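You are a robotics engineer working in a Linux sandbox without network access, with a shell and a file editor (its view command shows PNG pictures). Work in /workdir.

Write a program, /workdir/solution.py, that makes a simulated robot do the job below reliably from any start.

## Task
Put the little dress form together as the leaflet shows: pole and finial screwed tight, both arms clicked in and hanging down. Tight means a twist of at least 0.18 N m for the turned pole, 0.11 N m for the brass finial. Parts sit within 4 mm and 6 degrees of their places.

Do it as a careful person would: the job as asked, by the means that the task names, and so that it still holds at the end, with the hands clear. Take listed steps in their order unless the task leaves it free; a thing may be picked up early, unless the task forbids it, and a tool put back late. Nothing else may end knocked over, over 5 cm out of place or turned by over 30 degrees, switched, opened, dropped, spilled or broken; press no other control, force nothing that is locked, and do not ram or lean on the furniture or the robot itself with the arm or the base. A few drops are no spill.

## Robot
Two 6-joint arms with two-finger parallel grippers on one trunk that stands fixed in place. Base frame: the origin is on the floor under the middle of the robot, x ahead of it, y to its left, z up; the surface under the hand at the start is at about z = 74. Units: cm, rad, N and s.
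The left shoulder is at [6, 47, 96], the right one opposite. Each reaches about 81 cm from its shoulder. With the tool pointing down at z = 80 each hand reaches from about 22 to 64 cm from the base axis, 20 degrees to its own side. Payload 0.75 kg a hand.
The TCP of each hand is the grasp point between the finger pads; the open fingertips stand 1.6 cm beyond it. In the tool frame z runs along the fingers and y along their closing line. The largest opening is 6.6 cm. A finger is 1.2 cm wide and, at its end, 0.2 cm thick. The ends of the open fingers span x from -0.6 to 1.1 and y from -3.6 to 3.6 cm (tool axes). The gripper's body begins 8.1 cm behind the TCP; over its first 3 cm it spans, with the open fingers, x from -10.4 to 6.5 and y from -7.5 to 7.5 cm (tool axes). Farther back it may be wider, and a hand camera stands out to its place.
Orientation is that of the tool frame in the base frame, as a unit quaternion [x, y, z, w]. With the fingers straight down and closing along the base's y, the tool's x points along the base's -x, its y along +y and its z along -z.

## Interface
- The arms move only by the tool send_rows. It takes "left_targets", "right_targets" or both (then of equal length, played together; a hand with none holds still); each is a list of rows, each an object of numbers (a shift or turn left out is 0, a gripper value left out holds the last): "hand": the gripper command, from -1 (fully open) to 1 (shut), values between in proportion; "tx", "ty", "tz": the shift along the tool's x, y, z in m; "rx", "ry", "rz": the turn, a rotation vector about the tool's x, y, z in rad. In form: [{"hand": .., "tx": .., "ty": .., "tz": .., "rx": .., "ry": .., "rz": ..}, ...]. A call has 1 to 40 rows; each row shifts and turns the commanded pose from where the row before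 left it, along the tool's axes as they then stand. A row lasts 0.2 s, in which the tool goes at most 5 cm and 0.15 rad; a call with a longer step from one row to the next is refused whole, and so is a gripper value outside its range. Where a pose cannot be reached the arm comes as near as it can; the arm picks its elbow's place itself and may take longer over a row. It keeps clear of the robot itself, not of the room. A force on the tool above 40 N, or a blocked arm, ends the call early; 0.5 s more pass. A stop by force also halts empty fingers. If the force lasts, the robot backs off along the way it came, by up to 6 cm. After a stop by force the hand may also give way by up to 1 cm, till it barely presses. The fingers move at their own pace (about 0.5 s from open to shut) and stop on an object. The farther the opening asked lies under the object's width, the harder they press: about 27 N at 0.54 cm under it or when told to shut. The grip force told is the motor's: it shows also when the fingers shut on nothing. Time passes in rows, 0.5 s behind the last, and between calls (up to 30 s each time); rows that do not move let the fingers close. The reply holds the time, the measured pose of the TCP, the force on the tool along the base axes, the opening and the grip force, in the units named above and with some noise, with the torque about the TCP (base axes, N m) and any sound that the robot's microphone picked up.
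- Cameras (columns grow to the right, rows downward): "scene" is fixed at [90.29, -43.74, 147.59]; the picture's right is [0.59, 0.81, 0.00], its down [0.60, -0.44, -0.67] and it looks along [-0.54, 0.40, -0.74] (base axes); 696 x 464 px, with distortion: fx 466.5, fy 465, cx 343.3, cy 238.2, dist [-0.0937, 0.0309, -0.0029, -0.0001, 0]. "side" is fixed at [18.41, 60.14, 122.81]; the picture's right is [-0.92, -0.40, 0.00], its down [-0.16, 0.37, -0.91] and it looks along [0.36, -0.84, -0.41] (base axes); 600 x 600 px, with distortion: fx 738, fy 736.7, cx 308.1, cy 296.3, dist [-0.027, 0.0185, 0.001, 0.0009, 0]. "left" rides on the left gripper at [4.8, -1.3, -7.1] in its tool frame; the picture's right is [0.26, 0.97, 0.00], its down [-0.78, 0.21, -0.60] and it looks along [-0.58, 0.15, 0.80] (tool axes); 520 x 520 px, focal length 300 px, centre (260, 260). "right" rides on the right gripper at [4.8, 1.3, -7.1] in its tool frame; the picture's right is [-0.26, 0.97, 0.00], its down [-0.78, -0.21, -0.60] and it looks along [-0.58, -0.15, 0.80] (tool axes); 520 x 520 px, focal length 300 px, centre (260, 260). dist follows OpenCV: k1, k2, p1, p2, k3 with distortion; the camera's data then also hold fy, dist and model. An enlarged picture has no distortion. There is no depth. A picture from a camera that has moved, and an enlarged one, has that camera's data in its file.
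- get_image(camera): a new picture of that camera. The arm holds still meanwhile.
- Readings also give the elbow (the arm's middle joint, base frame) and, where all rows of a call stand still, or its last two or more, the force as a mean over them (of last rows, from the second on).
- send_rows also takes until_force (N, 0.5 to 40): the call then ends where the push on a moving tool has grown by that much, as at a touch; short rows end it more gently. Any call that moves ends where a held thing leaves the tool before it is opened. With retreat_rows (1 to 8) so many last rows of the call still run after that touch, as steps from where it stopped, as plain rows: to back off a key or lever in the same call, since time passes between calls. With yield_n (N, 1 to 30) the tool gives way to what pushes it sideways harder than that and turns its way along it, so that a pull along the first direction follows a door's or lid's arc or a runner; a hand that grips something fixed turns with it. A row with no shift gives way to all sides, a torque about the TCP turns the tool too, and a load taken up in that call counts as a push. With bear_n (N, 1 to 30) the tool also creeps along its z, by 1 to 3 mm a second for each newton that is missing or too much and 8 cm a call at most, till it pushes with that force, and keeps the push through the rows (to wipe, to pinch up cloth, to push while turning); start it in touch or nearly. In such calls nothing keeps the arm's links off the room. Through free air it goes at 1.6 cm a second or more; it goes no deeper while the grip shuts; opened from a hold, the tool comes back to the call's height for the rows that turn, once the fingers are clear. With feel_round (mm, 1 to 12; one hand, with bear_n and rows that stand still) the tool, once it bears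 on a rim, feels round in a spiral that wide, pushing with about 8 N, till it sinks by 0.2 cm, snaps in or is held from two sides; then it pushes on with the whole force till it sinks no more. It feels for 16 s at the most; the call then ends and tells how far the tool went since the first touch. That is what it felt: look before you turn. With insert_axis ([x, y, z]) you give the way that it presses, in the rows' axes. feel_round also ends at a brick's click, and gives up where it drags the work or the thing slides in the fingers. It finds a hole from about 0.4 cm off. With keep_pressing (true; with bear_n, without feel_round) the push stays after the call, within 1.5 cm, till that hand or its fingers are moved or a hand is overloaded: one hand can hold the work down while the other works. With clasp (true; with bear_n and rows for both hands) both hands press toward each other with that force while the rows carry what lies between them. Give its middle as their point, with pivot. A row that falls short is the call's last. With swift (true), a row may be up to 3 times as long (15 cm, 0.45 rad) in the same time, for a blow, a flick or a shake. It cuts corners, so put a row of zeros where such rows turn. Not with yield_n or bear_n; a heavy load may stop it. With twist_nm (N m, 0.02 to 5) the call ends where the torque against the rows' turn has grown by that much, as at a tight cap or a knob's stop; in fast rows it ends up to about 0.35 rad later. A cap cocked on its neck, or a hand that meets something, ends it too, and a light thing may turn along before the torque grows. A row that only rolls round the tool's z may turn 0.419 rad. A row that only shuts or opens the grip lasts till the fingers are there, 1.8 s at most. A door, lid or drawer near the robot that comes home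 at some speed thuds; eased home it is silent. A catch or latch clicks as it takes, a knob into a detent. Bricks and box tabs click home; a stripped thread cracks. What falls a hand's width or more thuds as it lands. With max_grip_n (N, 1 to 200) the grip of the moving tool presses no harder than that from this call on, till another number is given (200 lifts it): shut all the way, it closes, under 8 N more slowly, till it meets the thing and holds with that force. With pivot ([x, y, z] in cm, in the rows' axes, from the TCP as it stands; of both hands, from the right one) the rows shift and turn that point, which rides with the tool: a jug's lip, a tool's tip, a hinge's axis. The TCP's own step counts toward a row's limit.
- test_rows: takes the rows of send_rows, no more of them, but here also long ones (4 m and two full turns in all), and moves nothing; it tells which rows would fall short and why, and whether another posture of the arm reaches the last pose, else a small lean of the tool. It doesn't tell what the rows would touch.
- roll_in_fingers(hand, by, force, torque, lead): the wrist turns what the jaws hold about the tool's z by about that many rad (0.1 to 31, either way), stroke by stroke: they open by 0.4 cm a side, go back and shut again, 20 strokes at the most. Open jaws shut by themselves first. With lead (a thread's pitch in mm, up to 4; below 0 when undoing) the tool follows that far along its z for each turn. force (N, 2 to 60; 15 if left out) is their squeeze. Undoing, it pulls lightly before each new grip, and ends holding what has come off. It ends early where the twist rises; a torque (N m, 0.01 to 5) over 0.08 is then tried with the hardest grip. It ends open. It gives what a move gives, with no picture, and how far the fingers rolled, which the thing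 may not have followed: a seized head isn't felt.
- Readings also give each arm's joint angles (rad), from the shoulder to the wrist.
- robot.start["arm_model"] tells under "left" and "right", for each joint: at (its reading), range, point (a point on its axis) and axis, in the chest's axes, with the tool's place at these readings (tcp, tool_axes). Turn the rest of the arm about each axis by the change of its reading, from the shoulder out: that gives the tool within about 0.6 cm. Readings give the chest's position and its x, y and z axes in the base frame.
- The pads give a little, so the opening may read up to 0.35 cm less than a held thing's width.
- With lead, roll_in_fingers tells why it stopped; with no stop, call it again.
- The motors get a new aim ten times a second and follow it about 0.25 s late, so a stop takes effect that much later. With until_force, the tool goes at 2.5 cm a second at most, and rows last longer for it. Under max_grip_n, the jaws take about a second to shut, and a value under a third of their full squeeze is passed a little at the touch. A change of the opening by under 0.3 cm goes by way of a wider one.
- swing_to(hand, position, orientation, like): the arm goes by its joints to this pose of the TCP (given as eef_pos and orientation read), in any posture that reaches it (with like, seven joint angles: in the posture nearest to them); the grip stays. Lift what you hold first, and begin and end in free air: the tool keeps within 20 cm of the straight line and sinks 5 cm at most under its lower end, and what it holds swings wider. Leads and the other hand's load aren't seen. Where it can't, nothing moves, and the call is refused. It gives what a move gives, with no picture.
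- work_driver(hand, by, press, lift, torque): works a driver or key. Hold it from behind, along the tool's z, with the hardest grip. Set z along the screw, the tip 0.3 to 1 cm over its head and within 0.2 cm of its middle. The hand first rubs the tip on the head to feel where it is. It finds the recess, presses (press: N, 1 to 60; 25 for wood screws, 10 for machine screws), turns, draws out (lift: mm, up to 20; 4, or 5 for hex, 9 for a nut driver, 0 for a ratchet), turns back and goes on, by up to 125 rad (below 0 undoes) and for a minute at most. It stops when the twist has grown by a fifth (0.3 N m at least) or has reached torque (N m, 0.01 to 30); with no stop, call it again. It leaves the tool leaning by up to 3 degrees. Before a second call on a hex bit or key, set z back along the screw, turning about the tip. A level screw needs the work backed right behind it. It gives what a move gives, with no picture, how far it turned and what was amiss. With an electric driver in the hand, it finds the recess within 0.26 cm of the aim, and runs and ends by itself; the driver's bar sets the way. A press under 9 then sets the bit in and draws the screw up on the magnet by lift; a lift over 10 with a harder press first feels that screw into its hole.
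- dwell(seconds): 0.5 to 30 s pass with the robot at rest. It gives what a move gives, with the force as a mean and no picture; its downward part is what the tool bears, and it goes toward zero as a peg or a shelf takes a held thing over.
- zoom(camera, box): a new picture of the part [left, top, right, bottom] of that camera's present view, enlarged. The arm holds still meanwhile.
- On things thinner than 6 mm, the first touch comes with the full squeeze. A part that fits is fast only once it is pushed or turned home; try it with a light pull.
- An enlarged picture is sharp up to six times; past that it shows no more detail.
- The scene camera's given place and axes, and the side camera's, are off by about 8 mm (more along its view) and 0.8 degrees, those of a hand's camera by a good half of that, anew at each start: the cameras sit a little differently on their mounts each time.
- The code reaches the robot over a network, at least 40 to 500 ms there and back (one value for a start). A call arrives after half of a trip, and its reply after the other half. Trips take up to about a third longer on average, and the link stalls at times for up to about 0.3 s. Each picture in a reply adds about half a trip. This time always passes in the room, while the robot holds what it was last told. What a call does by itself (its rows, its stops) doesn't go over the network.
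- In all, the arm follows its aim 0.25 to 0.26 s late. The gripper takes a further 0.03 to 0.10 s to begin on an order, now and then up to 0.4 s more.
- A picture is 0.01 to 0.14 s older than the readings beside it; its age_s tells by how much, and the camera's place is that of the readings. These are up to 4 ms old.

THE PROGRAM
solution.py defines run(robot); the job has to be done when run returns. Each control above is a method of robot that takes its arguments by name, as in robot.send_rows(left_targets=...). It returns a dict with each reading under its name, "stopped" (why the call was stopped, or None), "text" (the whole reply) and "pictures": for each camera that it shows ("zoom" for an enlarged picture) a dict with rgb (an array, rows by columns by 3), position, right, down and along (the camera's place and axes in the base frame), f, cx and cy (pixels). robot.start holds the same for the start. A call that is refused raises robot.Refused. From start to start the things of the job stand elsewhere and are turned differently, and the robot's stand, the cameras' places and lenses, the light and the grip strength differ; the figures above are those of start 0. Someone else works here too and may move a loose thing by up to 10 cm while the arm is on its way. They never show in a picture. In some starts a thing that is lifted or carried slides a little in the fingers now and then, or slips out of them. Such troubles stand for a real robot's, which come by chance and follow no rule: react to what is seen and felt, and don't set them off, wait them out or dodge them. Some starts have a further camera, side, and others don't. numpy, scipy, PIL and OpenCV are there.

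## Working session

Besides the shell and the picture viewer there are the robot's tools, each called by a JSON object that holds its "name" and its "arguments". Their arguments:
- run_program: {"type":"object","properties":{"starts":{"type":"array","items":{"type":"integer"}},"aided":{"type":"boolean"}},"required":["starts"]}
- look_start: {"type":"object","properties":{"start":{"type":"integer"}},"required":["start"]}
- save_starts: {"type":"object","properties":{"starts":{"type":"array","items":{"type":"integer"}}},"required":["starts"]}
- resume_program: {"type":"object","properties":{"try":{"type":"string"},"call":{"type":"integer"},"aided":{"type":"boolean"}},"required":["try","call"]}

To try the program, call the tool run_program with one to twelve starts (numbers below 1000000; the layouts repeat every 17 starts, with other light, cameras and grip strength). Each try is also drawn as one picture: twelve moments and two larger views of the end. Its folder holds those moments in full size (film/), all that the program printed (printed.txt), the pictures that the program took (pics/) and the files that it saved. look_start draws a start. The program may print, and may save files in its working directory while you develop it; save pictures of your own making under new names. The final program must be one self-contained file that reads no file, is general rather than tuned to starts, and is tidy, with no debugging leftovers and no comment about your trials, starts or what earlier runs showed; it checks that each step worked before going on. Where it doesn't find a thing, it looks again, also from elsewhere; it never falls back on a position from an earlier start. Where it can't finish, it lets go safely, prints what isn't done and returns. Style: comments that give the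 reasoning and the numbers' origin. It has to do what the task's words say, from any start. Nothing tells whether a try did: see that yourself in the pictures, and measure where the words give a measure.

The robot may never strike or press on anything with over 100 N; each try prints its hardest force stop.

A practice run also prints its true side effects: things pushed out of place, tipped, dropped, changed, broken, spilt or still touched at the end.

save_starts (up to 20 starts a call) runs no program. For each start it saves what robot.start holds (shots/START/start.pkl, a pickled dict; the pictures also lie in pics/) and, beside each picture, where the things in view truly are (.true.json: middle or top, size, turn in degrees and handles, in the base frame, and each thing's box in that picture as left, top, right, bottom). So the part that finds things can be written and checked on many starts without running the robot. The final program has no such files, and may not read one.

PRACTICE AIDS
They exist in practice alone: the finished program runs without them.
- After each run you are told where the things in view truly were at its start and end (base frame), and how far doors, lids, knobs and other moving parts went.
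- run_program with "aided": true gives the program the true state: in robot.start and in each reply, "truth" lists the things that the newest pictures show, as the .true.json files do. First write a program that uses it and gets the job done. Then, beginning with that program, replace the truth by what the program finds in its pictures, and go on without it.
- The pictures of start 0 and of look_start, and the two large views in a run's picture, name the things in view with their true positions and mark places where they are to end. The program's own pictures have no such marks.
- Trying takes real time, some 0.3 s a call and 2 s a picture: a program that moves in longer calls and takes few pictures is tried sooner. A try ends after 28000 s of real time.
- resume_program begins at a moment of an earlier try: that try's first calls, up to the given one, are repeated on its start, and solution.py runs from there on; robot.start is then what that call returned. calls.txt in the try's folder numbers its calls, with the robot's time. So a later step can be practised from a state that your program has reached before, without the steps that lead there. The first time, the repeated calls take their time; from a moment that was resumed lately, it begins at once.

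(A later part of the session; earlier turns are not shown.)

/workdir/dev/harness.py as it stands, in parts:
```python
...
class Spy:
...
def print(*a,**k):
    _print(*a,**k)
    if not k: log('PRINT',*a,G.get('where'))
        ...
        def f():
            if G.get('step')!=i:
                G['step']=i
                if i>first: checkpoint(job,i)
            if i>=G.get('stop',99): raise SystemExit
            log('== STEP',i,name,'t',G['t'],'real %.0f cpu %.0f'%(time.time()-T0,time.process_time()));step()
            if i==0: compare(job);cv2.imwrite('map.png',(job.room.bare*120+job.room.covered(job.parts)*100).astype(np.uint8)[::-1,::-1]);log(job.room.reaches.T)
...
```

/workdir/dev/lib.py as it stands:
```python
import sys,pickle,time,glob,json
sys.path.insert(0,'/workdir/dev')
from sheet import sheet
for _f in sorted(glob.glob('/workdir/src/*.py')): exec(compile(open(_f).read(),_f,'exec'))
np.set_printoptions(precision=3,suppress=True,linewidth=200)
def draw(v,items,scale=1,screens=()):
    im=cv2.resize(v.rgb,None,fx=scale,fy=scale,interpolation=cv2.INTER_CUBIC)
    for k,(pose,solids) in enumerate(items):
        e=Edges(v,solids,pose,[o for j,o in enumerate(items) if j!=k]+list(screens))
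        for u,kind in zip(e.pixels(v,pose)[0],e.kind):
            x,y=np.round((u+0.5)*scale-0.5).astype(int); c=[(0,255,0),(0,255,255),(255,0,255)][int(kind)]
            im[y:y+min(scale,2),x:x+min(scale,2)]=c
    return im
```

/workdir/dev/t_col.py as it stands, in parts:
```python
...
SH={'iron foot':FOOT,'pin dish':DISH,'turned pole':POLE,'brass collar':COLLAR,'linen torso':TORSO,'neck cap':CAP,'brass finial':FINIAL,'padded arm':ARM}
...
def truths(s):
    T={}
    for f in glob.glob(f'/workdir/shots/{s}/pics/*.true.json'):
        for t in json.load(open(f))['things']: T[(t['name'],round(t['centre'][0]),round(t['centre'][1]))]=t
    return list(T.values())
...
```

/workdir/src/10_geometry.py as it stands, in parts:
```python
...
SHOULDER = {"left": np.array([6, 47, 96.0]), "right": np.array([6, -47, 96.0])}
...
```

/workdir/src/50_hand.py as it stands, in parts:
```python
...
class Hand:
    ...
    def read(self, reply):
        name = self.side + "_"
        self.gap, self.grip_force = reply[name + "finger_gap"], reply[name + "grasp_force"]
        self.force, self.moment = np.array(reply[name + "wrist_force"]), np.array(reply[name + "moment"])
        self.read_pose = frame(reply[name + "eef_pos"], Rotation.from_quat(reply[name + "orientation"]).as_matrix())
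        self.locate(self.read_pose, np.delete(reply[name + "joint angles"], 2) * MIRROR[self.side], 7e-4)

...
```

{"name": "run_program", "arguments": {"starts": [0,5,11], "aided": true}}

```text
start 0: the program ran to its end; ended at 826 s after 440 calls; force stops 8, the hardest at 50 N; side effects: sb bobbin blue was pushed out of place; sb bobbin green was pushed out of place; sb reel purple was pushed out of place; df finial is still touched; picture: runs/032_start0/film.png
truly, at the start (base frame, cm): iron foot middle [42.3, -12.1, 76.0], turned -92.0 degrees; pin dish middle [54.9, 4.4, 74.7], turned 68.0 degrees; brass collar middle [56.3, -4.2, 74.7], turned 36.0 degrees; linen torso middle [33.9, -28.5, 84.9], turned 128.0 degrees; neck cap middle [31.9, -2.2, 74.5], turned -25.0 degrees; padded arm middle [51.2, -27.0, 74.9], turned -5.0 degrees; padded arm middle [49.1, -21.1, 74.9], turned -180.0 degrees; turned pole middle [47.8, -0.9, 80.3], turned -90.0 degrees; brass finial middle [30.3, -9.9, 75.8], turned -157.0 degrees; full bobbin middle [50.5, 14.7, 74.6], turned -90.0 degrees; full bobbin middle [50.5, 20.0, 74.6], turned -90.0 degrees; cotton reel middle [56.5, 14.7, 76.2], turned -90.0 degrees; satin ribbon reel middle [52.0, -59.2, 77.1], turned 155.0 degrees; cotton reel middle [56.5, 20.0, 76.2], turned -90.0 degrees; full bobbin middle [50.5, 25.3, 74.6], turned -90.0 degrees
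truly, at the end (base frame, cm): iron foot middle [34.9, 14.9, 76.0], turned 2.0 degrees; pin dish middle [34.9, 14.9, 76.9], turned 87.0 degrees; brass collar middle [34.8, 15.0, 83.7], turned 67.0 degrees; linen torso middle [57.1, 25.2, 77.4], turned 110.0 degrees; neck cap middle [66.3, 28.6, 77.5], turned 104.0 degrees; padded arm middle [51.2, -27.0, 74.9], turned -5.0 degrees; padded arm middle [49.1, -21.1, 74.9], turned -180.0 degrees; turned pole middle [34.9, 14.9, 82.9], turned -98.0 degrees; brass finial middle [33.2, 38.3, 111.0], turned -81.0 degrees; full bobbin middle [50.5, 35.9, 74.6], turned -90.0 degrees; full bobbin middle [50.5, 30.6, 74.6], turned -90.0 degrees; cotton reel middle [55.9, 33.5, 76.2], turned -90.0 degrees; cotton reel middle [56.6, 36.9, 76.2], turned -95.0 degrees; full bobbin middle [54.4, 31.2, 74.6], turned -76.0 degrees; cotton reel middle [57.0, 31.2, 76.2], turned -69.0 degrees; satin ribbon reel middle [52.0, -59.2, 77.1], turned 155.0 degrees
Step 7, the finial, screwed tight: the brass finial is not where it was.
Step 7, the finial, screwed tight: the brass finial is not seen over the linen torso.
Step 7, the finial, screwed tight: the left arm was stopped: stopped in row 8 (left hand): the force on the tool passed its limit at 47 N (the readings are from after the stop); the commanded pose is now the measured one.
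Step 7, the finial, screwed tight: the left arm was stopped: stopped in row 8 (left hand): the force on the tool passed its limit at 46 N (the readings are from after the stop); the commanded pose is now the measured one.
Step 7, the finial, screwed tight: the left arm was stopped: stopped in row 8 (left hand): the force on the tool passed its limit at 43 N (the readings are from after the stop); the commanded pose is now the measured one.
While letting go: the left arm was stopped: stopped in row 9 (left hand): the force on the tool passed its limit at 46 N (the readings are from after the stop); the commanded pose is now the measured one.
Not done: 7, the finial, screwed tight; 8, the first padded arm; 8, the second padded arm; drawing the hands back

start 5: the program ran to its end; ended at 937 s after 337 calls; force stops 1, the hardest at 40 N; side effects: none; picture: runs/032_start5/film.png
truly, at the start (base frame, cm): iron foot middle [46.5, 2.9, 76.0], turned -92.0 degrees; pin dish middle [29.8, 9.8, 74.7], turned 158.0 degrees; brass collar middle [33.5, 1.5, 74.7], turned -173.0 degrees; linen torso middle [33.7, -9.2, 85.0], turned -82.0 degrees; neck cap middle [60.4, 11.6, 74.5], turned -128.0 degrees; padded arm middle [53.6, -13.6, 74.9], turned -16.0 degrees; padded arm middle [49.1, -6.1, 74.9], turned -180.0 degrees; turned pole middle [47.0, 16.6, 80.3], turned -96.0 degrees; brass finial middle [41.6, 13.7, 75.8], turned -114.0 degrees; full bobbin middle [50.5, 29.7, 74.6], turned -90.0 degrees; cotton reel middle [56.5, 29.7, 76.2], turned -90.0 degrees; full bobbin middle [50.5, 35.0, 74.6], turned -90.0 degrees; cotton reel middle [56.5, 35.0, 76.2], turned -90.0 degrees; full bobbin middle [50.5, 40.3, 74.6], turned -90.0 degrees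; cotton reel middle [56.5, 40.3, 76.2], turned -90.0 degrees; full bobbin middle [50.5, 45.6, 74.6], turned -90.0 degrees
truly, at the end (base frame, cm): iron foot middle [40.3, 36.6, 76.0], turned -61.0 degrees; pin dish middle [39.7, 25.5, 74.7], turned -157.0 degrees; brass collar middle [33.5, 1.5, 74.7], turned -173.0 degrees; linen torso middle [33.7, -9.2, 85.0], turned -82.0 degrees; neck cap middle [60.4, 11.6, 74.5], turned -128.0 degrees; padded arm middle [53.6, -13.6, 74.9], turned -16.0 degrees; padded arm middle [48.2, -7.3, 74.9], turned -171.0 degrees; turned pole middle [49.7, 31.8, 80.3], turned 166.0 degrees; brass finial middle [35.3, 17.1, 75.3], turned 43.0 degrees; satin ribbon reel middle [52.0, -44.2, 77.1], turned 155.0 degrees; satin ribbon reel middle [52.0, -48.6, 77.1], turned 155.0 degrees; full bobbin middle [50.5, 40.3, 74.6], turned -90.0 degrees; full bobbin middle [50.5, 35.0, 74.6], turned -90.0 degrees; satin ribbon reel middle [52.0, -53.0, 77.1], turned 154.0 degrees; full bobbin middle [50.5, 45.6, 74.6], turned -90.0 degrees; full bobbin middle [52.1, 31.7, 74.6], turned -100.0 degrees
Step 1, the iron foot: the left arm was stopped: stopped in row 5 (left hand): the arm was blocked; the commanded pose is now the measured one.
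Step 1, the iron foot: the left arm was stopped: stopped in row 7 (left hand): the force on the tool passed its limit at 40 N (the readings are from after the stop); the commanded pose is now the measured one.
Step 1, the iron foot: the brass finial is nowhere to be seen.
Step 1, the iron foot: the brass finial is nowhere to be seen.
Step 1, the iron foot: the brass finial is nowhere to be seen.
Not done: 1, the iron foot; 2, the pin dish; 3, the pole, screwed tight; 4, the collar; 5, the torso; 6, the neck cap; 7, the finial, screwed tight; 8, the first padded arm; 8, the second padded arm; drawing the hands back

start 11: the program ran to its end; ended at 1248 s after 739 calls; force stops 0; side effects: none; picture: runs/032_start11/film.png
truly, at the start (base frame, cm): iron foot middle [37.2, 26.3, 76.0], turned 17.0 degrees; pin dish middle [59.3, 25.5, 74.7], turned 116.0 degrees; brass collar middle [31.5, 1.7, 74.7], turned -62.0 degrees; linen torso middle [30.0, -6.8, 84.9], turned -97.0 degrees; neck cap middle [35.2, 13.0, 74.5], turned 106.0 degrees; padded arm middle [50.9, -9.5, 74.9], turned -18.0 degrees; padded arm middle [48.8, 4.5, 74.9], turned 157.0 degrees; turned pole middle [50.2, 12.7, 80.3], turned -113.0 degrees; brass finial middle [60.7, 5.4, 75.8], turned 35.0 degrees; full bobbin middle [50.5, 40.0, 74.6], turned -90.0 degrees; full bobbin middle [50.5, 45.3, 74.6], turned -90.0 degrees; full bobbin middle [50.5, 34.7, 74.6], turned -90.0 degrees; full bobbin middle [50.5, 50.6, 74.6], turned -90.0 degrees; cotton reel middle [56.5, 40.0, 76.2], turned -90.0 degrees; cotton reel middle [56.5, 45.3, 76.2], turned -90.0 degrees; cotton reel middle [56.5, 34.7, 76.2], turned -90.0 degrees
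truly, at the end (base frame, cm): iron foot middle [35.1, 14.5, 76.0], turned -5.0 degrees; pin dish middle [35.2, 14.4, 76.9], turned 92.0 degrees; brass collar middle [35.1, 14.5, 83.7], turned -62.0 degrees; linen torso middle [35.1, 14.4, 95.3], turned 90.0 degrees; neck cap middle [35.1, 14.5, 104.9], turned -99.0 degrees; padded arm middle [35.0, 8.5, 93.5], turned 0.0 degrees; padded arm middle [35.1, 20.4, 93.5], turned 180.0 degrees; turned pole middle [35.1, 14.5, 82.9], turned 148.0 degrees; brass finial middle [35.1, 14.4, 107.2], turned 57.0 degrees; satin ribbon reel middle [52.0, -39.2, 77.1], turned 155.0 degrees; satin ribbon reel middle [52.0, -43.6, 77.1], turned 155.0 degrees; satin ribbon reel middle [52.0, -48.0, 77.1], turned 154.0 degrees; full bobbin middle [50.5, 40.0, 74.6], turned -90.0 degrees; full bobbin middle [50.5, 34.7, 74.6], turned -90.0 degrees; full bobbin middle [50.5, 45.3, 74.6], turned -90.0 degrees; cotton reel middle [56.5, 40.0, 76.2], turned -90.0 degrees
Step 8, the second padded arm: swing_to was refused: it found no way there; nothing moved.
The dress form is together.
```

```bash
cd /workdir; grep -E "STEP|PRINT|END|arrange|plan_work" runs/032_start0/log.txt | cut -c1-220; echo; grep -E "STEP|PRINT|END|arrange|plan_work" runs/032_start5/log.txt | cut -c1-220; echo;  grep -E "STEP|PRINT|END" runs/032_start11/log.txt | cut -c1-220
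```

```text
0 == STEP 0 finding the parts t 0 real 0 cpu 0
41 == STEP 1 1, the iron foot t 134.5 real 102 cpu 22
41 >> plan_work ('left', array([35., 14., 74.]), []) cpu 0.0
41 >> arrange padded arm   right cost 0.8 pitch 90 -> [ 35.   9. 100.] cpu 0.0
41 >> arrange padded arm   right cost 0.8 pitch 90 -> [ 30.  15. 100.] cpu 0.0
41 >> arrange iron foot  right cost 1.0 pitch 30 -> [35. 14. 74.] cpu 0.3
70 == STEP 2 2, the pin dish t 179.1 real 134 cpu 23
70 >> arrange pin dish  left cost 1.2 pitch 20 -> [35. 14. 76.] cpu 0.5
108 == STEP 3 3, the pole, screwed tight t 241.5 real 185 cpu 25
108 >> arrange turned pole  left cost 0.6 pitch 20 -> [35. 15. 77.] cpu 0.2
199 == STEP 4 4, the collar t 396.2 real 320 cpu 28
226 >> arrange brass collar  left cost 0.5 pitch 0 -> [35. 15. 83.] cpu 5.9
278 == STEP 5 5, the torso t 526.0 real 435 cpu 36
278 >> arrange padded arm   right cost 0.8 pitch 90 -> [ 35.   9. 100.] cpu 0.0
278 >> arrange padded arm   right cost 0.8 pitch 90 -> [ 30.  15. 100.] cpu 0.0
278 >> arrange linen torso  right cost 1.6 pitch 80 -> [35. 15. 84.] cpu 0.9
329 == STEP 6 6, the neck cap t 614.9 real 521 cpu 40
329 >> arrange neck cap  left cost 0.8 pitch 10 -> [ 35.  15. 105.] cpu 1.1
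370 == STEP 7 7, the finial, screwed tight t 684.5 real 588 cpu 43
370 >> arrange brass finial  left cost 0.7 pitch 10 -> [ 35.  15. 106.] cpu 0.6
373 PRINT Step 7, the finial, screwed tight: the brass finial is not where it was. ['work', 'f', 'screw_finial', 'put_on', 'mount', 'take', 'close_on']
385 == STEP 7 7, the finial, screwed tight t 719.2 real 618 cpu 46
385 >> arrange brass finial  left cost 1.4 pitch 30 -> [ 35.  15. 106.] cpu 0.5
418 PRINT Step 7, the finial, screwed tight: the brass finial is not seen over the linen torso. ['finish', 'work', 'f', 'screw_finial', 'put_on', 'mount', 'insert']
424 PRINT Step 7, the finial, screwed tight: the left arm was stopped: stopped in row 8 (left hand): the force on the tool passed its limit at 47 N (the readings are from after the stop); the commanded pose is now the me
428 PRINT Step 7, the finial, screwed tight: the left arm was stopped: stopped in row 8 (left hand): the force on the tool passed its limit at 46 N (the readings are from after the stop); the commanded pose is now the me
432 PRINT Step 7, the finial, screwed tight: the left arm was stopped: stopped in row 8 (left hand): the force on the tool passed its limit at 43 N (the readings are from after the stop); the commanded pose is now the me
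436 PRINT While letting go: the left arm was stopped: stopped in row 9 (left hand): the force on the tool passed its limit at 46 N (the readings are from after the stop); the commanded pose is now the measured one. ['fre
440 PRINT Not done: 7, the finial, screwed tight; 8, the first padded arm; 8, the second padded arm; drawing the hands back ['free_hand', 'put_back', 'put_down', 'go', 'go', 'travel', 'follow']
440 END t 826.4 real 744 cpu 52

0 == STEP 0 finding the parts t 0 real 0 cpu 0
42 == STEP 1 1, the iron foot t 141.5 real 106 cpu 26
42 >> plan_work ('left', array([33., 13., 74.]), ['pin dish']) cpu 0.0
65 >> arrange padded arm   right cost 1.1 pitch 100 -> [ 37.  10. 100.] cpu 0.0
90 >> arrange padded arm   right cost 1.1 pitch 100 -> [ 30.   9. 100.] cpu 2.0
90 >> arrange iron foot  left cost 0.2 pitch 10 -> [33. 13. 74.] cpu 0.3
104 PRINT Step 1, the iron foot: the left arm was stopped: stopped in row 5 (left hand): the arm was blocked; the commanded pose is now the measured one. ['f', 'set_foot', 'shift', 'take', 'settle', 'glide', 'follow']
108 PRINT Step 1, the iron foot: the left arm was stopped: stopped in row 7 (left hand): the force on the tool passed its limit at 40 N (the readings are from after the stop); the commanded pose is now the measured one. 
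190 PRINT Step 1, the iron foot: the brass finial is nowhere to be seen. ['main', 'finish', 'work', 'recover', 'look_round', 'gather']
260 PRINT Step 1, the iron foot: the brass finial is nowhere to be seen. ['main', 'finish', 'work', 'recover', 'look_round', 'gather']
330 PRINT Step 1, the iron foot: the brass finial is nowhere to be seen. ['main', 'finish', 'work', 'recover', 'look_round', 'gather']
337 PRINT Not done: 1, the iron foot; 2, the pin dish; 3, the pole, screwed tight; 4, the collar; 5, the torso; 6, the neck cap; 7, the finial, screwed tight; 8, the first padded arm; 8, the second padded arm; drawing th
337 END t 936.7 real 737 cpu 136

0 == STEP 0 finding the parts t 0 real 0 cpu 0
46 == STEP 1 1, the iron foot t 159.8 real 119 cpu 28
121 == STEP 2 2, the pin dish t 269.8 real 205 cpu 36
158 == STEP 3 3, the pole, screwed tight t 326.3 real 252 cpu 39
264 == STEP 4 4, the collar t 481.4 real 417 cpu 42
315 == STEP 5 5, the torso t 556.4 real 490 cpu 47
362 == STEP 6 6, the neck cap t 625.2 real 554 cpu 49
414 == STEP 7 7, the finial, screwed tight t 703.0 real 639 cpu 53
575 == STEP 8 8, the first padded arm t 974.6 real 1048 cpu 67
635 == STEP 9 8, the second padded arm t 1061.2 real 1174 cpu 71
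659 PRINT Step 8, the second padded arm: swing_to was refused: it found no way there; nothing moved. ['add_arm', 'hang', 'go', 'go', 'travel', 'swing', 'call']
684 == STEP 9 8, the second padded arm t 1156.7 real 1293 cpu 74
734 == STEP 10 drawing the hands back t 1226.6 real 1401 cpu 78
738 PRINT The dress form is together. ['add_arm', 'hang', 'go', 'go', 'travel', 'swing', 'call']
738 END t 1248.5 real 1415 cpu 78
```

View /workdir/runs/032_start0/film.png

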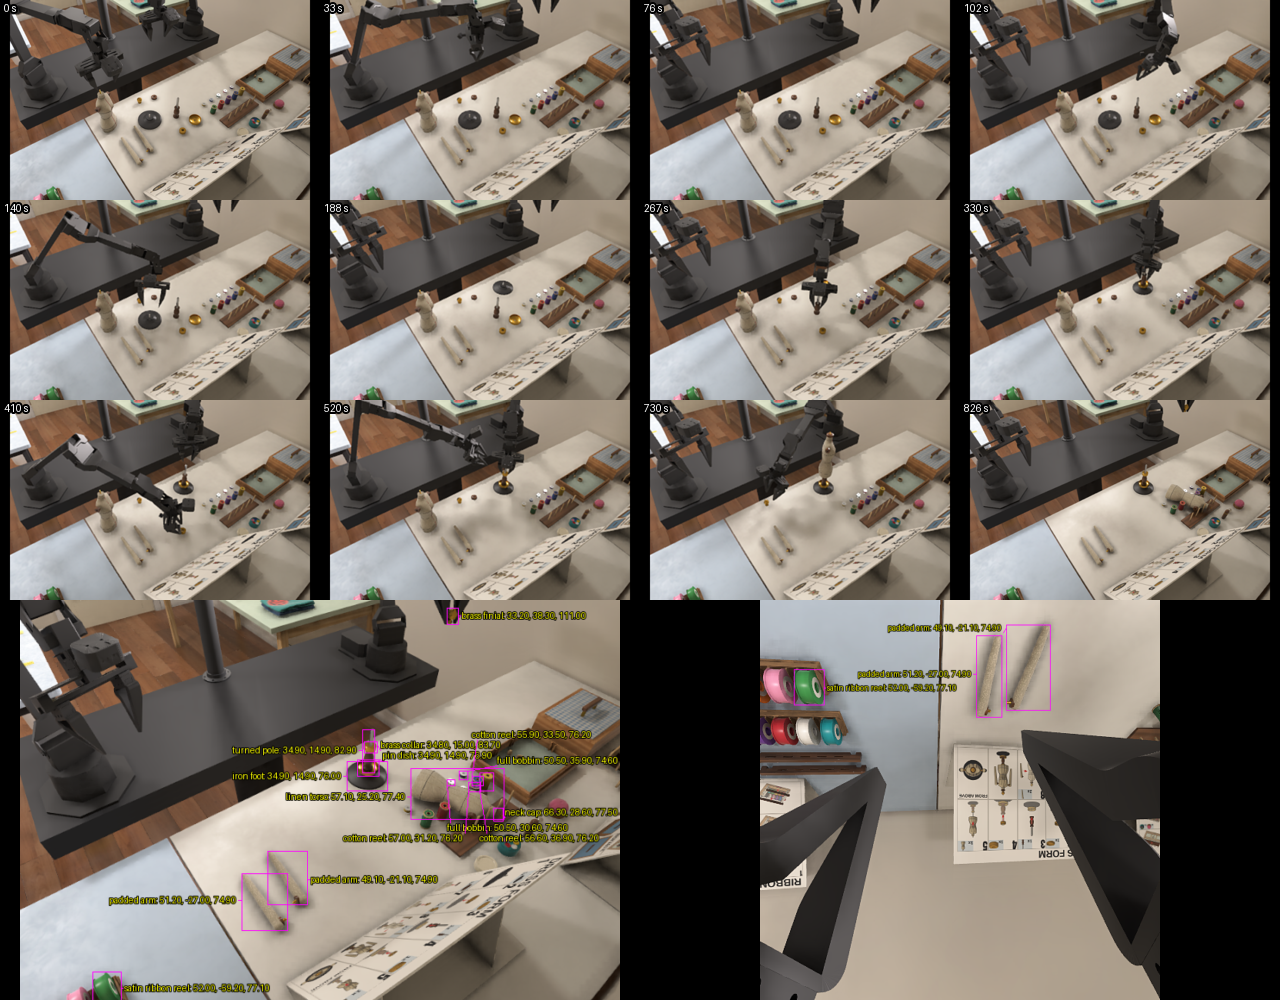

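```bash
cd /workdir && awk '$1>=370 && $1<=425' runs/032_start0/log.txt | cut -c1-230
```

```text
370 CHECKPOINT 7 370 t 684.5
370 == STEP 7 7, the finial, screwed tight t 684.5 real 588 cpu 43
370 >> arrange brass finial  left cost 0.7 pitch 10 -> [ 35.  15. 106.] cpu 0.6
370 >> take brass finial left cost 0.7 pitch 10 -> [ 35.  15. 106.]
371  r follow34 33.81 -38.74 110.82 F -1 0 -0.6 q [ 0.27 -0.46  1.92  0.04  1.33 -0.02]
372  l follow28 30.98 -9.16 81.86 F -0 1 -1.0 q [-1.15  0.99  0.78 -0.01  1.2   0.1 ]
373 v373_left f1592 finial 0.15/0/1.0
373 PRINT Step 7, the finial, screwed tight: the brass finial is not where it was. ['work', 'f', 'screw_finial', 'put_on', 'mount', 'take', 'close_on']
373 >> recover
373 >> free_hand left
375  l relax1 30.96 -9.16 81.86 F -0 1 0.1
376  l grip1 30.96 -9.16 81.86 F -1 2 0.2 gap 6.58 0.0
376 >> free_hand right
378  r relax1 33.84 -38.71 110.75 F -1 -0 -0.4
379  r grip1 33.84 -38.71 110.75 F -1 0 0.3 gap 6.58 0.0
379 >> look_round
381  l follow44 33.38 38.76 110.10 F -1 1 0.6 q [-0.27 -0.47  1.93 -0.03  1.33  0.03]
382 v382_scene f696 foot 1.01/3/0.5 d[0.15 0.1  0.07], dish 0.89/0/0.8, torso 0.96/1/0.3, pole 0.96/0/0.3, finial 0.04/0/1.0, arm 0.81/1/1.0, arm 0.89/0/1.0
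383 v383_side f738 foot 1.01/1/0.3 d[-0.13  0.12  0.09], dish 0.91/1/0.8 d[-0.03  0.11  0.07], torso 0.96/2/0.7, finial 0.04/0/1.0, pole 0.88/0/0.3, arm 0.86/3/0.4 d[ 0.09  0.02 -0.03]
384  l follow12 30.64 26.89 103.40 F -0 -0 -1.1 q [-0.63 -0.2   1.88 -0.09  1.37  0.07]
384 >> aim left      True cpu 0.1
385 v385_left f300 foot 1.00/1/0.5, dish 0.77/1/0.6, torso 0.91/5/0.6 d[-0.   -0.06 -0.14], cap 0.77/1/0.5
385 >> find brass finial  True cpu 0.4
385 == STEP 7 7, the finial, screwed tight t 719.2 real 618 cpu 46
385 >> arrange brass finial  left cost 1.4 pitch 30 -> [ 35.  15. 106.] cpu 0.5
385 >> take brass finial left cost 1.4 pitch 30 -> [ 35.  15. 106.]
387  l follow42 28.65 -13.49 80.60 F 0 -1 1.0 q [-1.16  0.92  1.05 -0.28  0.72  0.52]
388 v388_left f776 finial 0.83/1/1.0 d[0.04 0.24 0.06]
389  l follow5 28.13 -13.05 79.95 F 2 -5 -1.8
390  l grip1 28.18 -13.03 79.95 F 1 -2 -0.7 gap 4.58 0.0
391  l follow7 28.46 -14.86 78.64 F -2 8 0.6
392 v392_left f1076 finial 0.86/0/1.0
393  l follow7 28.29 -15.75 76.31 F -2 5 1.0
394  l grip1 28.25 -15.73 76.33 F -4 10 1.5 gap 2.37 27.0
395  l follow8 28.12 -15.34 78.14 F 1 -1 -3.4
396  l follow6 28.14 -15.61 79.23 F -2 4 -2.6
397 v397_left f792 finial 0.88/0/0.9
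399  l follow41 34.96 15.48 111.00 F 2 -3 0.8 q [-0.84 -0.12  1.64  0.01  1.08 -0.12]
400 v400_left f445 finial 0.86/1/0.9, torso 0.81/2/0.3 d[-0.1  -0.01 -0.09], cap 0.98/2/1.0 d[-0.01  0.09  0.02], arm 0.63/2/0.9 d[0.19 0.   0.1 ], arm 0.69/2/0.8 d[-0.1  -0.02 -0.04]
401  r follow34 28.44 7.07 108.87 F 0 -1 -1.3 q [ 1.26  0.28  1.38 -0.48  0.71  0.68]
401 >> aim right    True cpu 0.1
402 v402_right f940 torso 0.89/1/0.1 d[ 0.09 -0.04 -0.05], cap 0.85/2/0.9, finial 0.90/0/0.6
402 >> insert left 
403  l follow5 34.75 15.08 110.57 F -0 -0 -1.8
404  l feed 35.06 15.02 109.96 F 0 -0 0.7
405 v405_right f1047 torso 0.89/1/0.1, cap 0.86/1/0.9, finial 0.92/0/0.5 d[-0.03 -0.01  0.09]
406  l feed 34.97 14.95 109.77 F 0 -1 1.0
407  l feed 34.95 14.96 109.37 F 1 -2 0.4
408  l feed 35.09 15.00 109.14 F -0 -0 0.8
409  l feed 35.13 14.96 108.95 F -0 -1 1.5
410  l feed 35.11 14.98 108.56 F 0 -2 2.3
411  l feed 35.11 14.98 108.30 F 0 -2 2.6
412  l feed 35.25 14.84 108.30 F 1 -2 6.3
413 v413_right f1238 torso 0.55/0/0.1, cap 0.47/0/0.9, finial 0.94/1/0.4
414 v414_right f902 torso 0.83/1/0.1 d[ 0.09 -0.16 -0.  ], cap 0.87/2/0.9, finial 0.93/0/0.4
415  l follow7 35.19 14.92 109.81 F -1 -1 -3.3
416  l feed 35.24 14.81 109.84 F 4 -4 -1.0
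417 v417_right f788 torso 0.34/1/0.2 d[ 0.2  -0.09  0.01], cap 0.52/1/0.9 d[ 0.19 -0.18  0.  ], finial 0.95/0/0.5
418 v418_right f700 torso 0.30/2/0.3 d[ 0.2  -0.01  0.04], cap 0.49/1/0.9 d[ 0.08 -0.28  0.  ], finial 0.47/0/0.5 d[ 0.08 -0.08 -0.2 ]
418 PRINT Step 7, the finial, screwed tight: the brass finial is not seen over the linen torso. ['finish', 'work', 'f', 'screw_finial', 'put_on', 'mount', 'insert']
418 >> recover
418 >> free_hand left
420  l relax1 35.28 14.76 109.89 F 3 -2 -1.6
421  l follow5 35.17 14.95 110.04 F -1 1 -3.0
421 >> put_down brass finial left cost 1.0 pitch 0 -> [42. 27. 74.]
422 TEXT send_rows stopped in row 35 (left hand): the force on the tool passed its limit at 50 N (the readings are from after the stop); the commanded pose is now the measured one [('stops so far', '1, the hardest at 50 N'), ('sto
422  l follow51 45.14 20.50 97.15 F -2 3 2.2 q [-0.38  0.28  1.61 -0.58  1.14  1.46]
423  r follow34 33.76 -38.72 111.13 F 2 0 1.1 q [ 0.28 -0.46  1.91  0.03  1.34 -0.02]
424 TEXT send_rows stopped in row 8 (left hand): the force on the tool passed its limit at 47 N (the readings are from after the stop); the commanded pose is now the measured one [('stops so far', '2, the hardest at 50 N'), ('stop
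424  l follow18 46.49 20.66 97.35 F -2 2 4.0 q [-0.34  0.28  1.64 -0.69  1.08  1.62]
424 PRINT Step 7, the finial, screwed tight: the left arm was stopped: stopped in row 8 (left hand): the force on the tool passed its limit at 47 N (the readings are from after the stop); the commanded pose is now the measured one
424 >> recover
424 >> free_hand left
```

```bash
cd /workdir && awk '$1>=41 && $1<=112' runs/032_start5/log.txt | cut -c1-200
```

```text
41 v041_right f300 foot 0.94/1/0.6 d[-0.09 -0.    0.06], arm 0.83/3/0.7 d[-0.01 -0.13  0.02], arm 0.72/0/0.9
41 >> find padded arm   True cpu 0.1
41    iron foot est [46.59  2.7  75.99] est-true [ 0.09 -0.2  -0.01] tilt est 0.0 true 0 yaw -92.0
41    pin dish est [29.91  9.68 74.6 ] est-true [ 0.11 -0.12 -0.1 ] tilt est 0.0 true 0 yaw 158.0
41    turned pole est [47.2  16.49 80.3 ] est-true [ 0.2  -0.11  0.  ] tilt est 0.0 true 0 yaw -96.0
41    brass collar est [33.52  1.34 74.68] est-true [ 0.02 -0.16 -0.02] tilt est 0.0 true 0 yaw -173.0
41    linen torso est [33.69 -9.48 84.97] est-true [-0.01 -0.28 -0.03] tilt est 0.0 true 0 yaw -82.0
41    neck cap est [60.7  11.34 74.5 ] est-true [ 0.3  -0.26 -0.  ] tilt est 0.0 true 0 yaw -128.0
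41    brass finial est [41.81 13.58 75.82] est-true [ 0.21 -0.12  0.02] tilt est 0.0 true 0 yaw -114.0
41    padded arm est [ 53.79 -14.03  74.87] est-true [ 0.19 -0.43 -0.03] tilt est 88.9 true 90 yaw -16.0
41    padded arm est [49.27 -6.42 74.85] est-true [ 0.17 -0.32 -0.05] tilt est 88.8 true 90 yaw -180.0
41 [[ 68.696  68.696  68.696  68.696  68.696  68.696  68.696  68.696  68.696]
42 CHECKPOINT 1 42 t 141.5
42 == STEP 1 1, the iron foot t 141.5 real 106 cpu 26
42 >> plan_work ('left', array([33., 13., 74.]), ['pin dish']) cpu 0.0
42 >> take pin dish left cost 0.7 pitch 0 -> [40. 25. 74.]
43  l follow27 30.35 9.80 80.86 F -1 2 0.4 q [-0.97  0.53  1.68 -0.03  0.96  0.02]
44 v044_left f940 dish 1.00/9/1.0 d[0.04 0.13 0.25]
45  l follow5 29.84 9.62 80.60 F 0 -2 -0.3
46  l grip1 29.84 9.62 80.61 F 0 -1 -0.7 gap 6.6 0.0
47  l follow7 30.03 9.78 77.78 F -1 0 0.1
48 v048_left f804 dish 1.00/2/1.0
49  l follow6 29.88 9.76 75.69 F -2 1 -0.4
50  l follow5 29.95 9.76 75.76 F -1 1 -1.4
51  l follow5 30.05 9.61 75.78 F 2 -1 -1.0
52  l grip1 30.04 9.68 75.80 F -0 2 1.0 gap 5.47 30.6
53  l follow8 29.87 9.87 78.46 F -0 0 -2.8
54 v054_left f612 collar 0.92/1/0.4, dish 0.99/1/1.0 d[-0.13  0.1   0.04]
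54 >> put_down pin dish left cost 0.7 pitch 0 -> [40. 25. 74.]
55  l follow21 40.00 24.61 79.04 F 1 -0 -1.0 q [-0.55  0.48  1.86 -0.06  0.82 -0.32]
56 v056_left f684 dish 0.99/0/1.0
57  l feed 40.24 24.91 77.92 F 1 -1 0.1
58  l feed 40.25 25.09 77.25 F 0 -2 0.4
59  l feed 40.13 25.12 76.62 F 0 0 1.2
60  l feed 40.09 25.22 76.41 F 2 -1 0.1
61  l feed 40.06 25.27 75.97 F 0 1 0.6
62  l feed 40.09 25.23 75.91 F -1 1 6.8
62 >> let_go left   
63  l grip1 39.99 25.25 75.67 F -0 -1 0.9 gap 6.6 0.1
64  l follow8 39.63 25.50 80.35 F -2 0 -0.9
65 v065_left f784 dish 1.00/3/1.0 d[ 0.02 -0.04  0.14]
65    pin dish est [39.93 25.23 74.63] est-true [ 0.23 -0.07 -0.07] tilt est 0.0 true 0 yaw -157.0
65 >> arrange padded arm   right cost 1.1 pitch 100 -> [ 37.  10. 100.] cpu 0.0
65 >> take padded arm right cost 2.6 pitch 100 -> [55. -8. 75.]
66  r follow10 48.69 -5.76 80.76 F -2 -2 1.3 q [ 0.83  0.96  0.88 -0.15  1.17  0.98]
67 v067_right f388 foot 0.97/0/0.2, arm 0.71/0/0.6, arm 0.81/0/0.9 d[ 0.06 -0.08 -0.01]
68  r grip1 48.69 -5.76 80.77 F 2 0 0.1 gap 4.01 0.0
69  r follow8 49.56 -5.58 77.80 F 1 1 0.8
70 v070_right f430 arm 0.79/1/0.2, arm 0.75/1/0.9
71  r follow6 49.84 -5.94 75.83 F -3 -2 2.0
72  r follow5 50.03 -5.87 75.85 F 3 5 3.2
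73  r follow5 50.08 -5.83 76.14 F 1 0 0.9
74  r grip1 49.99 -5.78 76.12 F -1 1 -0.2 gap 1.67 30.1
75  r follow8 49.77 -5.95 78.20 F 4 5 -0.8
76  r follow5 50.08 -5.85 79.38 F 6 6 -1.3
77 v077_right f360 foot 0.99/0/0.2, arm 0.74/0/0.4, arm 0.91/2/0.5 d[-0.21 -0.01  0.07]
77 >> put_down padded arm right cost 2.6 pitch 100 -> [55. -8. 75.]
78  r follow8 51.70 -6.42 76.65 F -2 -2 0.5
79 v079_right f385 arm 0.80/1/0.3, arm 0.85/0/0.5
80  r feed 48.64 -7.00 77.33 F 6 6 -3.1
81  r feed 48.82 -7.01 77.30 F 3 2 0.7
82  r feed 48.82 -7.01 77.12 F -2 -2 1.8
83  r feed 48.92 -6.90 77.04 F 0 0 1.3
84  r feed 48.87 -6.92 76.73 F -1 -0 1.4
85  r feed 48.90 -6.89 76.46 F 1 -0 1.1
86  r feed 48.89 -6.92 76.29 F 1 1 3.4
87  r feed 48.92 -6.88 76.12 F -1 -2 5.9
87 >> let_go right   
88  r grip1 48.87 -7.06 75.89 F -5 -4 6.4 gap 2.86 0.1
89  r follow8 47.86 -7.50 80.56 F 2 2 -0.7
90 v090_right f442 arm 0.87/0/0.3, arm 0.80/0/0.9
90    padded arm est [48.28 -7.64 74.85] est-true [ 0.08 -0.34 -0.05] tilt est 88.8 true 90 yaw -171.0
90 >> arrange padded arm   right cost 1.1 pitch 100 -> [ 30.   9. 100.] cpu 2.0
90 >> arrange iron foot  left cost 0.2 pitch 10 -> [33. 13. 74.] cpu 0.3
90 >> take iron foot left cost 0.2 pitch 10 -> [33. 13. 74.]
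91  r follow31 32.78 -39.10 110.51 F 0 0 -1.1 q [ 0.29 -0.48  1.92  0.02  1.34 -0.01]
92  l follow28 46.16 3.29 83.14 F -1 0 0.0 q [-0.81  0.88  0.94 -0.03  1.16 -0.06]
93 v093_left f617 foot 0.94/9/0.9 d[-0.15  0.16  0.1 ], arm 0.98/0/0.1
94  l follow5 45.59 3.67 82.20 F -2 2 -1.5
95  l grip1 45.62 3.70 82.22 F -3 2 -1.7 gap 2.79 0.0
96  l follow7 46.52 2.66 80.36 F 1 -1 0.4
97 v097_left f513 foot 0.89/3/0.7
98  l follow7 46.34 2.81 78.02 F 0 -0 -0.3
99  l follow5 46.30 2.84 77.98 F -6 6 -0.1
100  l follow5 46.61 2.53 77.98 F 3 -4 -0.2
101  l grip1 46.66 2.59 78.00 F 4 -4 0.8 gap 0.51 30.0
102  l follow8 45.93 3.37 78.11 F 3 -2 -10.3
103  l follow8 46.15 3.19 78.34 F 19 -18 -16.5
104 TEXT send_rows stopped in row 5 (left hand): the arm was blocked; the commanded pose is now the measured one [('stops so far', 1), ('stopped in row 5 (left hand)', 'the arm was blocked; the comman
104  l follow7 45.86 3.31 78.09 F -4 4 -4.6
104 PRINT Step 1, the iron foot: the left arm was stopped: stopped in row 5 (left hand): the arm was blocked; the commanded pose is now the measured one. ['f', 'set_foot', 'shift', 'take', 'settle', '
104 >> recover
104 >> free_hand left
106  l relax1 45.94 3.31 78.04 F -3 4 -4.5
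106 >> put_down iron foot left cost 1.7 pitch 0 -> [40. 37. 74.]
107 TEXT send_rows stopped in row 8 (left hand): the arm was blocked; the commanded pose is now the measured one [('stops so far', 2), ('stopped in row 8 (left hand)', 'the arm was blocked; the comman
107  l follow41 44.76 4.65 79.62 F -1 2 -5.2 q [-0.81  0.99  0.84 -0.04  1.33 -0.06]
108 TEXT send_rows stopped in row 7 (left hand): the force on the tool passed its limit at 40 N (the readings are from after the stop); the commanded pose is now the measured one [('stops so far', '3,
108  l follow42 43.29 6.26 77.98 F -8 9 0.6 q [-0.81  0.95  0.98 -0.04  1.27 -0.06]
108 PRINT Step 1, the iron foot: the left arm was stopped: stopped in row 7 (left hand): the force on the tool passed its limit at 40 N (the readings are from after the stop); the commanded pose is no
108 >> recover
108 >> free_hand left
110  l relax1 43.29 6.26 77.98 F -8 8 0.5
110 >> put_down iron foot left cost 1.7 pitch 0 -> [40. 37. 74.]
111  l follow30 39.69 36.73 80.24 F -1 0 -6.1 q [-0.26  0.25  2.22 -0.08  0.51 -0.02]
112 v112_left f412 foot 0.99/55/0.5 d[ 0.48 -0.18  0.07]
```

View /workdir/runs/032_start5/film.png

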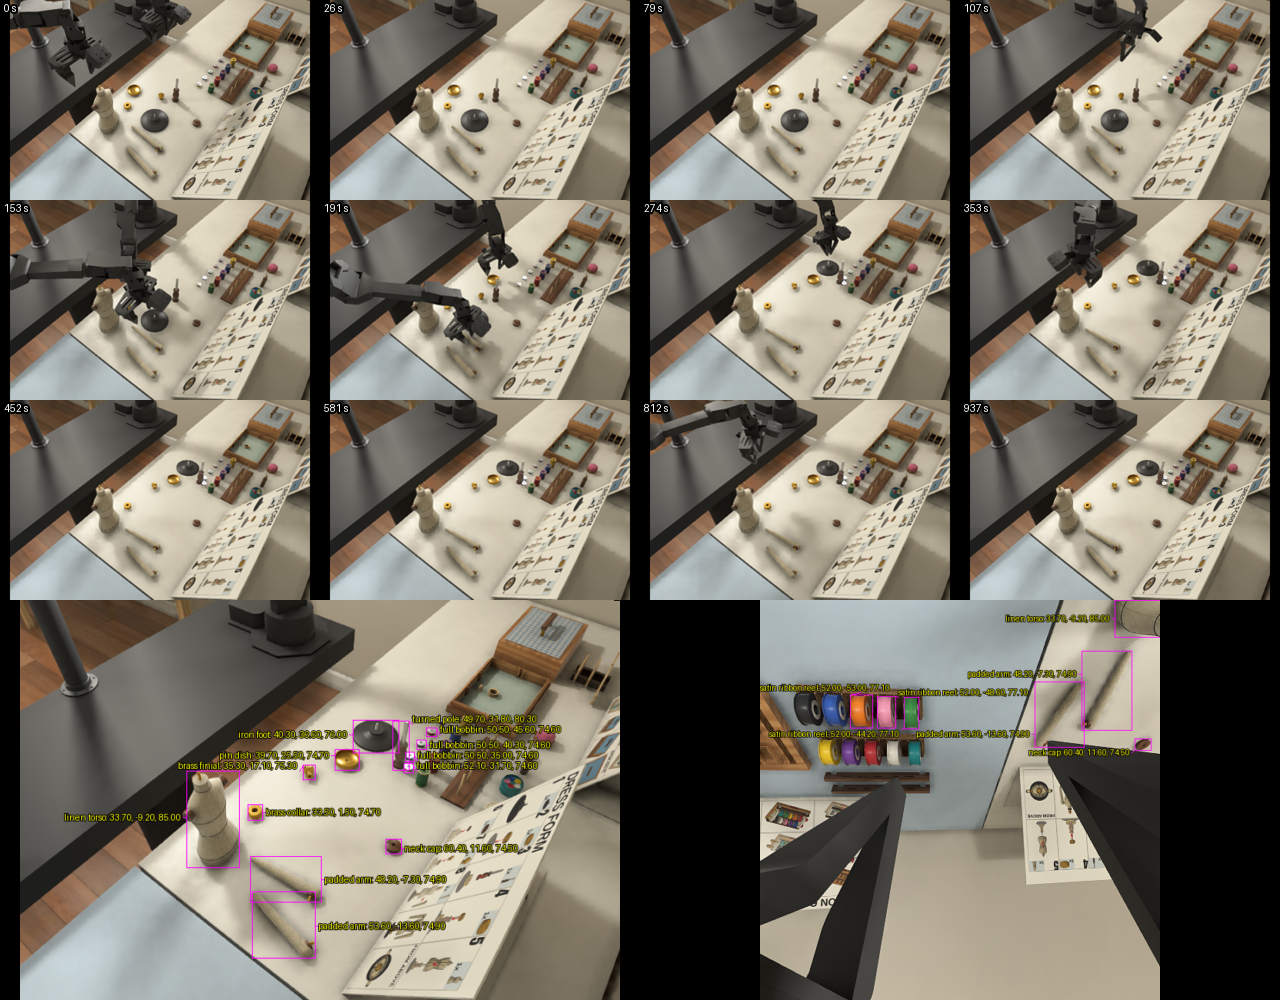

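```bash
cd /workdir && python3 - <<'E'
exec(open('/workdir/dev/t_col.py').read().split("if __name__")[0])
for s in range(17):
    T=[t for t in truths(s) if t['name'] in SH];f=[t for t in T if t['name']=='iron foot'][0];c=np.array(f['centre']);to=np.array([t for t in T if t['name']=='linen torso'][0]['centre'])
    print(s,c[:2],*['%s %.0f'%(k,np.linalg.norm((c-v)[:2])) for k,v in SHOULDER.items()],'torso',to[:2],*['%.0f'%(np.linalg.norm((to-v)[:2])) for k,v in SHOULDER.items()])
E
grep -A14 -E "take (iron|linen)" runs/032_start0/log.txt runs/032_start11/log.txt | grep -E "grip1.*gap|follow[5-9] " -h | cut -d- -f2- | cut -c1-120 | head -50
```

```text
0 [ 42.3 -12.1] left 69 right 50 torso [ 33.9 -28.5] 80 33
1 [40.9 10. ] left 51 right 67 torso [ 32.4 -19.4] 71 38
2 [34. -2.] left 56 right 53 torso [ 31.1 -16.1] 68 40
3 [38.4 17.1] left 44 right 72 torso [ 29.4 -18.7] 70 37
4 [ 43.5 -11.5] left 69 right 52 torso [ 31.4 -18.9] 71 38
5 [46.5  2.9] left 60 right 64 torso [33.7 -9.2] 63 47
6 [42.4  3.8] left 56 right 62 torso [35.  -9.7] 64 47
7 [45.5 -6.8] left 67 right 56 torso [ 31. -24.] 75 34
8 [40.8  0. ] left 58 right 58 torso [ 32.9 -23.5] 75 36
9 [48.5  7. ] left 58 right 69 torso [38.1 -6.1] 62 52
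10 [44.   2.9] left 58 right 63 torso [38.1 17.1] 44 72
11 [37.2 26.3] left 37 right 80 torso [30.  -6.8] 59 47
12 [40.6  7.5] left 53 right 65 torso [34.8 -9.3] 63 47
13 [39.5 -5.8] left 63 right 53 torso [ 31.8 -21.9] 74 36
14 [40.7  7.3] left 53 right 64 torso [ 30.7 -17.9] 69 38
15 [ 46.6 -10.4] left 70 right 55 torso [ 38.1 -29.6] 83 37
16 [43.5 -3. ] left 62 right 58 torso [ 34.5 -17.4] 70 41
44  r follow5 40.73 -10.20 81.99 F 2 1 -0.5
45  r grip1 40.71 -10.19 81.90 F -0 -0 -1.3 gap 2.81 0.1
46  r follow7 41.72 -11.26 79.75 F 1 2 -0.5
48  r follow7 42.57 -12.07 78.20 F -2 -3 1.4
49  r follow5 42.62 -11.99 78.17 F -1 -2 5.4
50  r follow5 42.64 -11.97 78.16 F -0 1 7.0
51  r grip1 42.54 -11.97 78.17 F -3 -0 10.0 gap 0.53 26.6
52  r follow8 41.93 -12.35 78.77 F 4 5 -9.6
53  r follow7 42.34 -12.03 80.96 F 5 6 -9.8
283  r follow5 33.72 -34.52 94.32 F 1 -1 -1.5
284  r grip1 33.71 -34.50 94.39 F 0 0 0.8 gap 4.9 0.0
285  r follow8 34.08 -31.38 93.84 F 1 1 -2.0
287  r follow6 34.35 -29.64 93.56 F -1 0 -0.4
288  r grip1 34.31 -29.66 93.55 F -2 1 -0.3 gap 2.59 26.9
289  r follow8 34.25 -29.67 96.22 F -0 0 -2.9
98  l grip1 37.61 26.03 83.14 F 0 0 -0.7 gap 2.8 0.0
99  l follow8 37.71 26.18 79.81 F 1 -0 -0.7
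101  l follow6 37.54 25.92 78.18 F -0 0 0.2
102  l follow5 37.48 25.95 77.95 F 0 -0 -0.3
103  l follow5 37.53 25.93 77.94 F 2 -3 -1.1
104  l grip1 37.52 26.04 77.96 F 1 0 -0.7 gap 0.5 32.6
105  l follow8 37.06 26.33 80.03 F 3 -3 -8.3
106  l follow6 37.51 26.01 81.04 F 1 -0 -7.5
319  l follow5 29.58 -6.26 99.04 F 5 -9 2.5
320  l grip1 29.56 -6.13 99.06 F -1 3 -2.1 gap 4.86 0.1
321  l follow8 29.97 -6.65 96.04 F 3 -9 1.7
323  l follow6 30.24 -7.02 95.02 F -4 8 -2.1
324  l follow5 30.11 -6.96 94.04 F -3 6 -0.2
325  l follow5 30.22 -7.22 93.86 F 2 -7 0.8
326  l grip1 30.16 -7.15 94.27 F -2 5 -1.4 gap 2.64 33.3
327  l follow8 30.05 -6.90 97.47 F -1 3 -2.7
```

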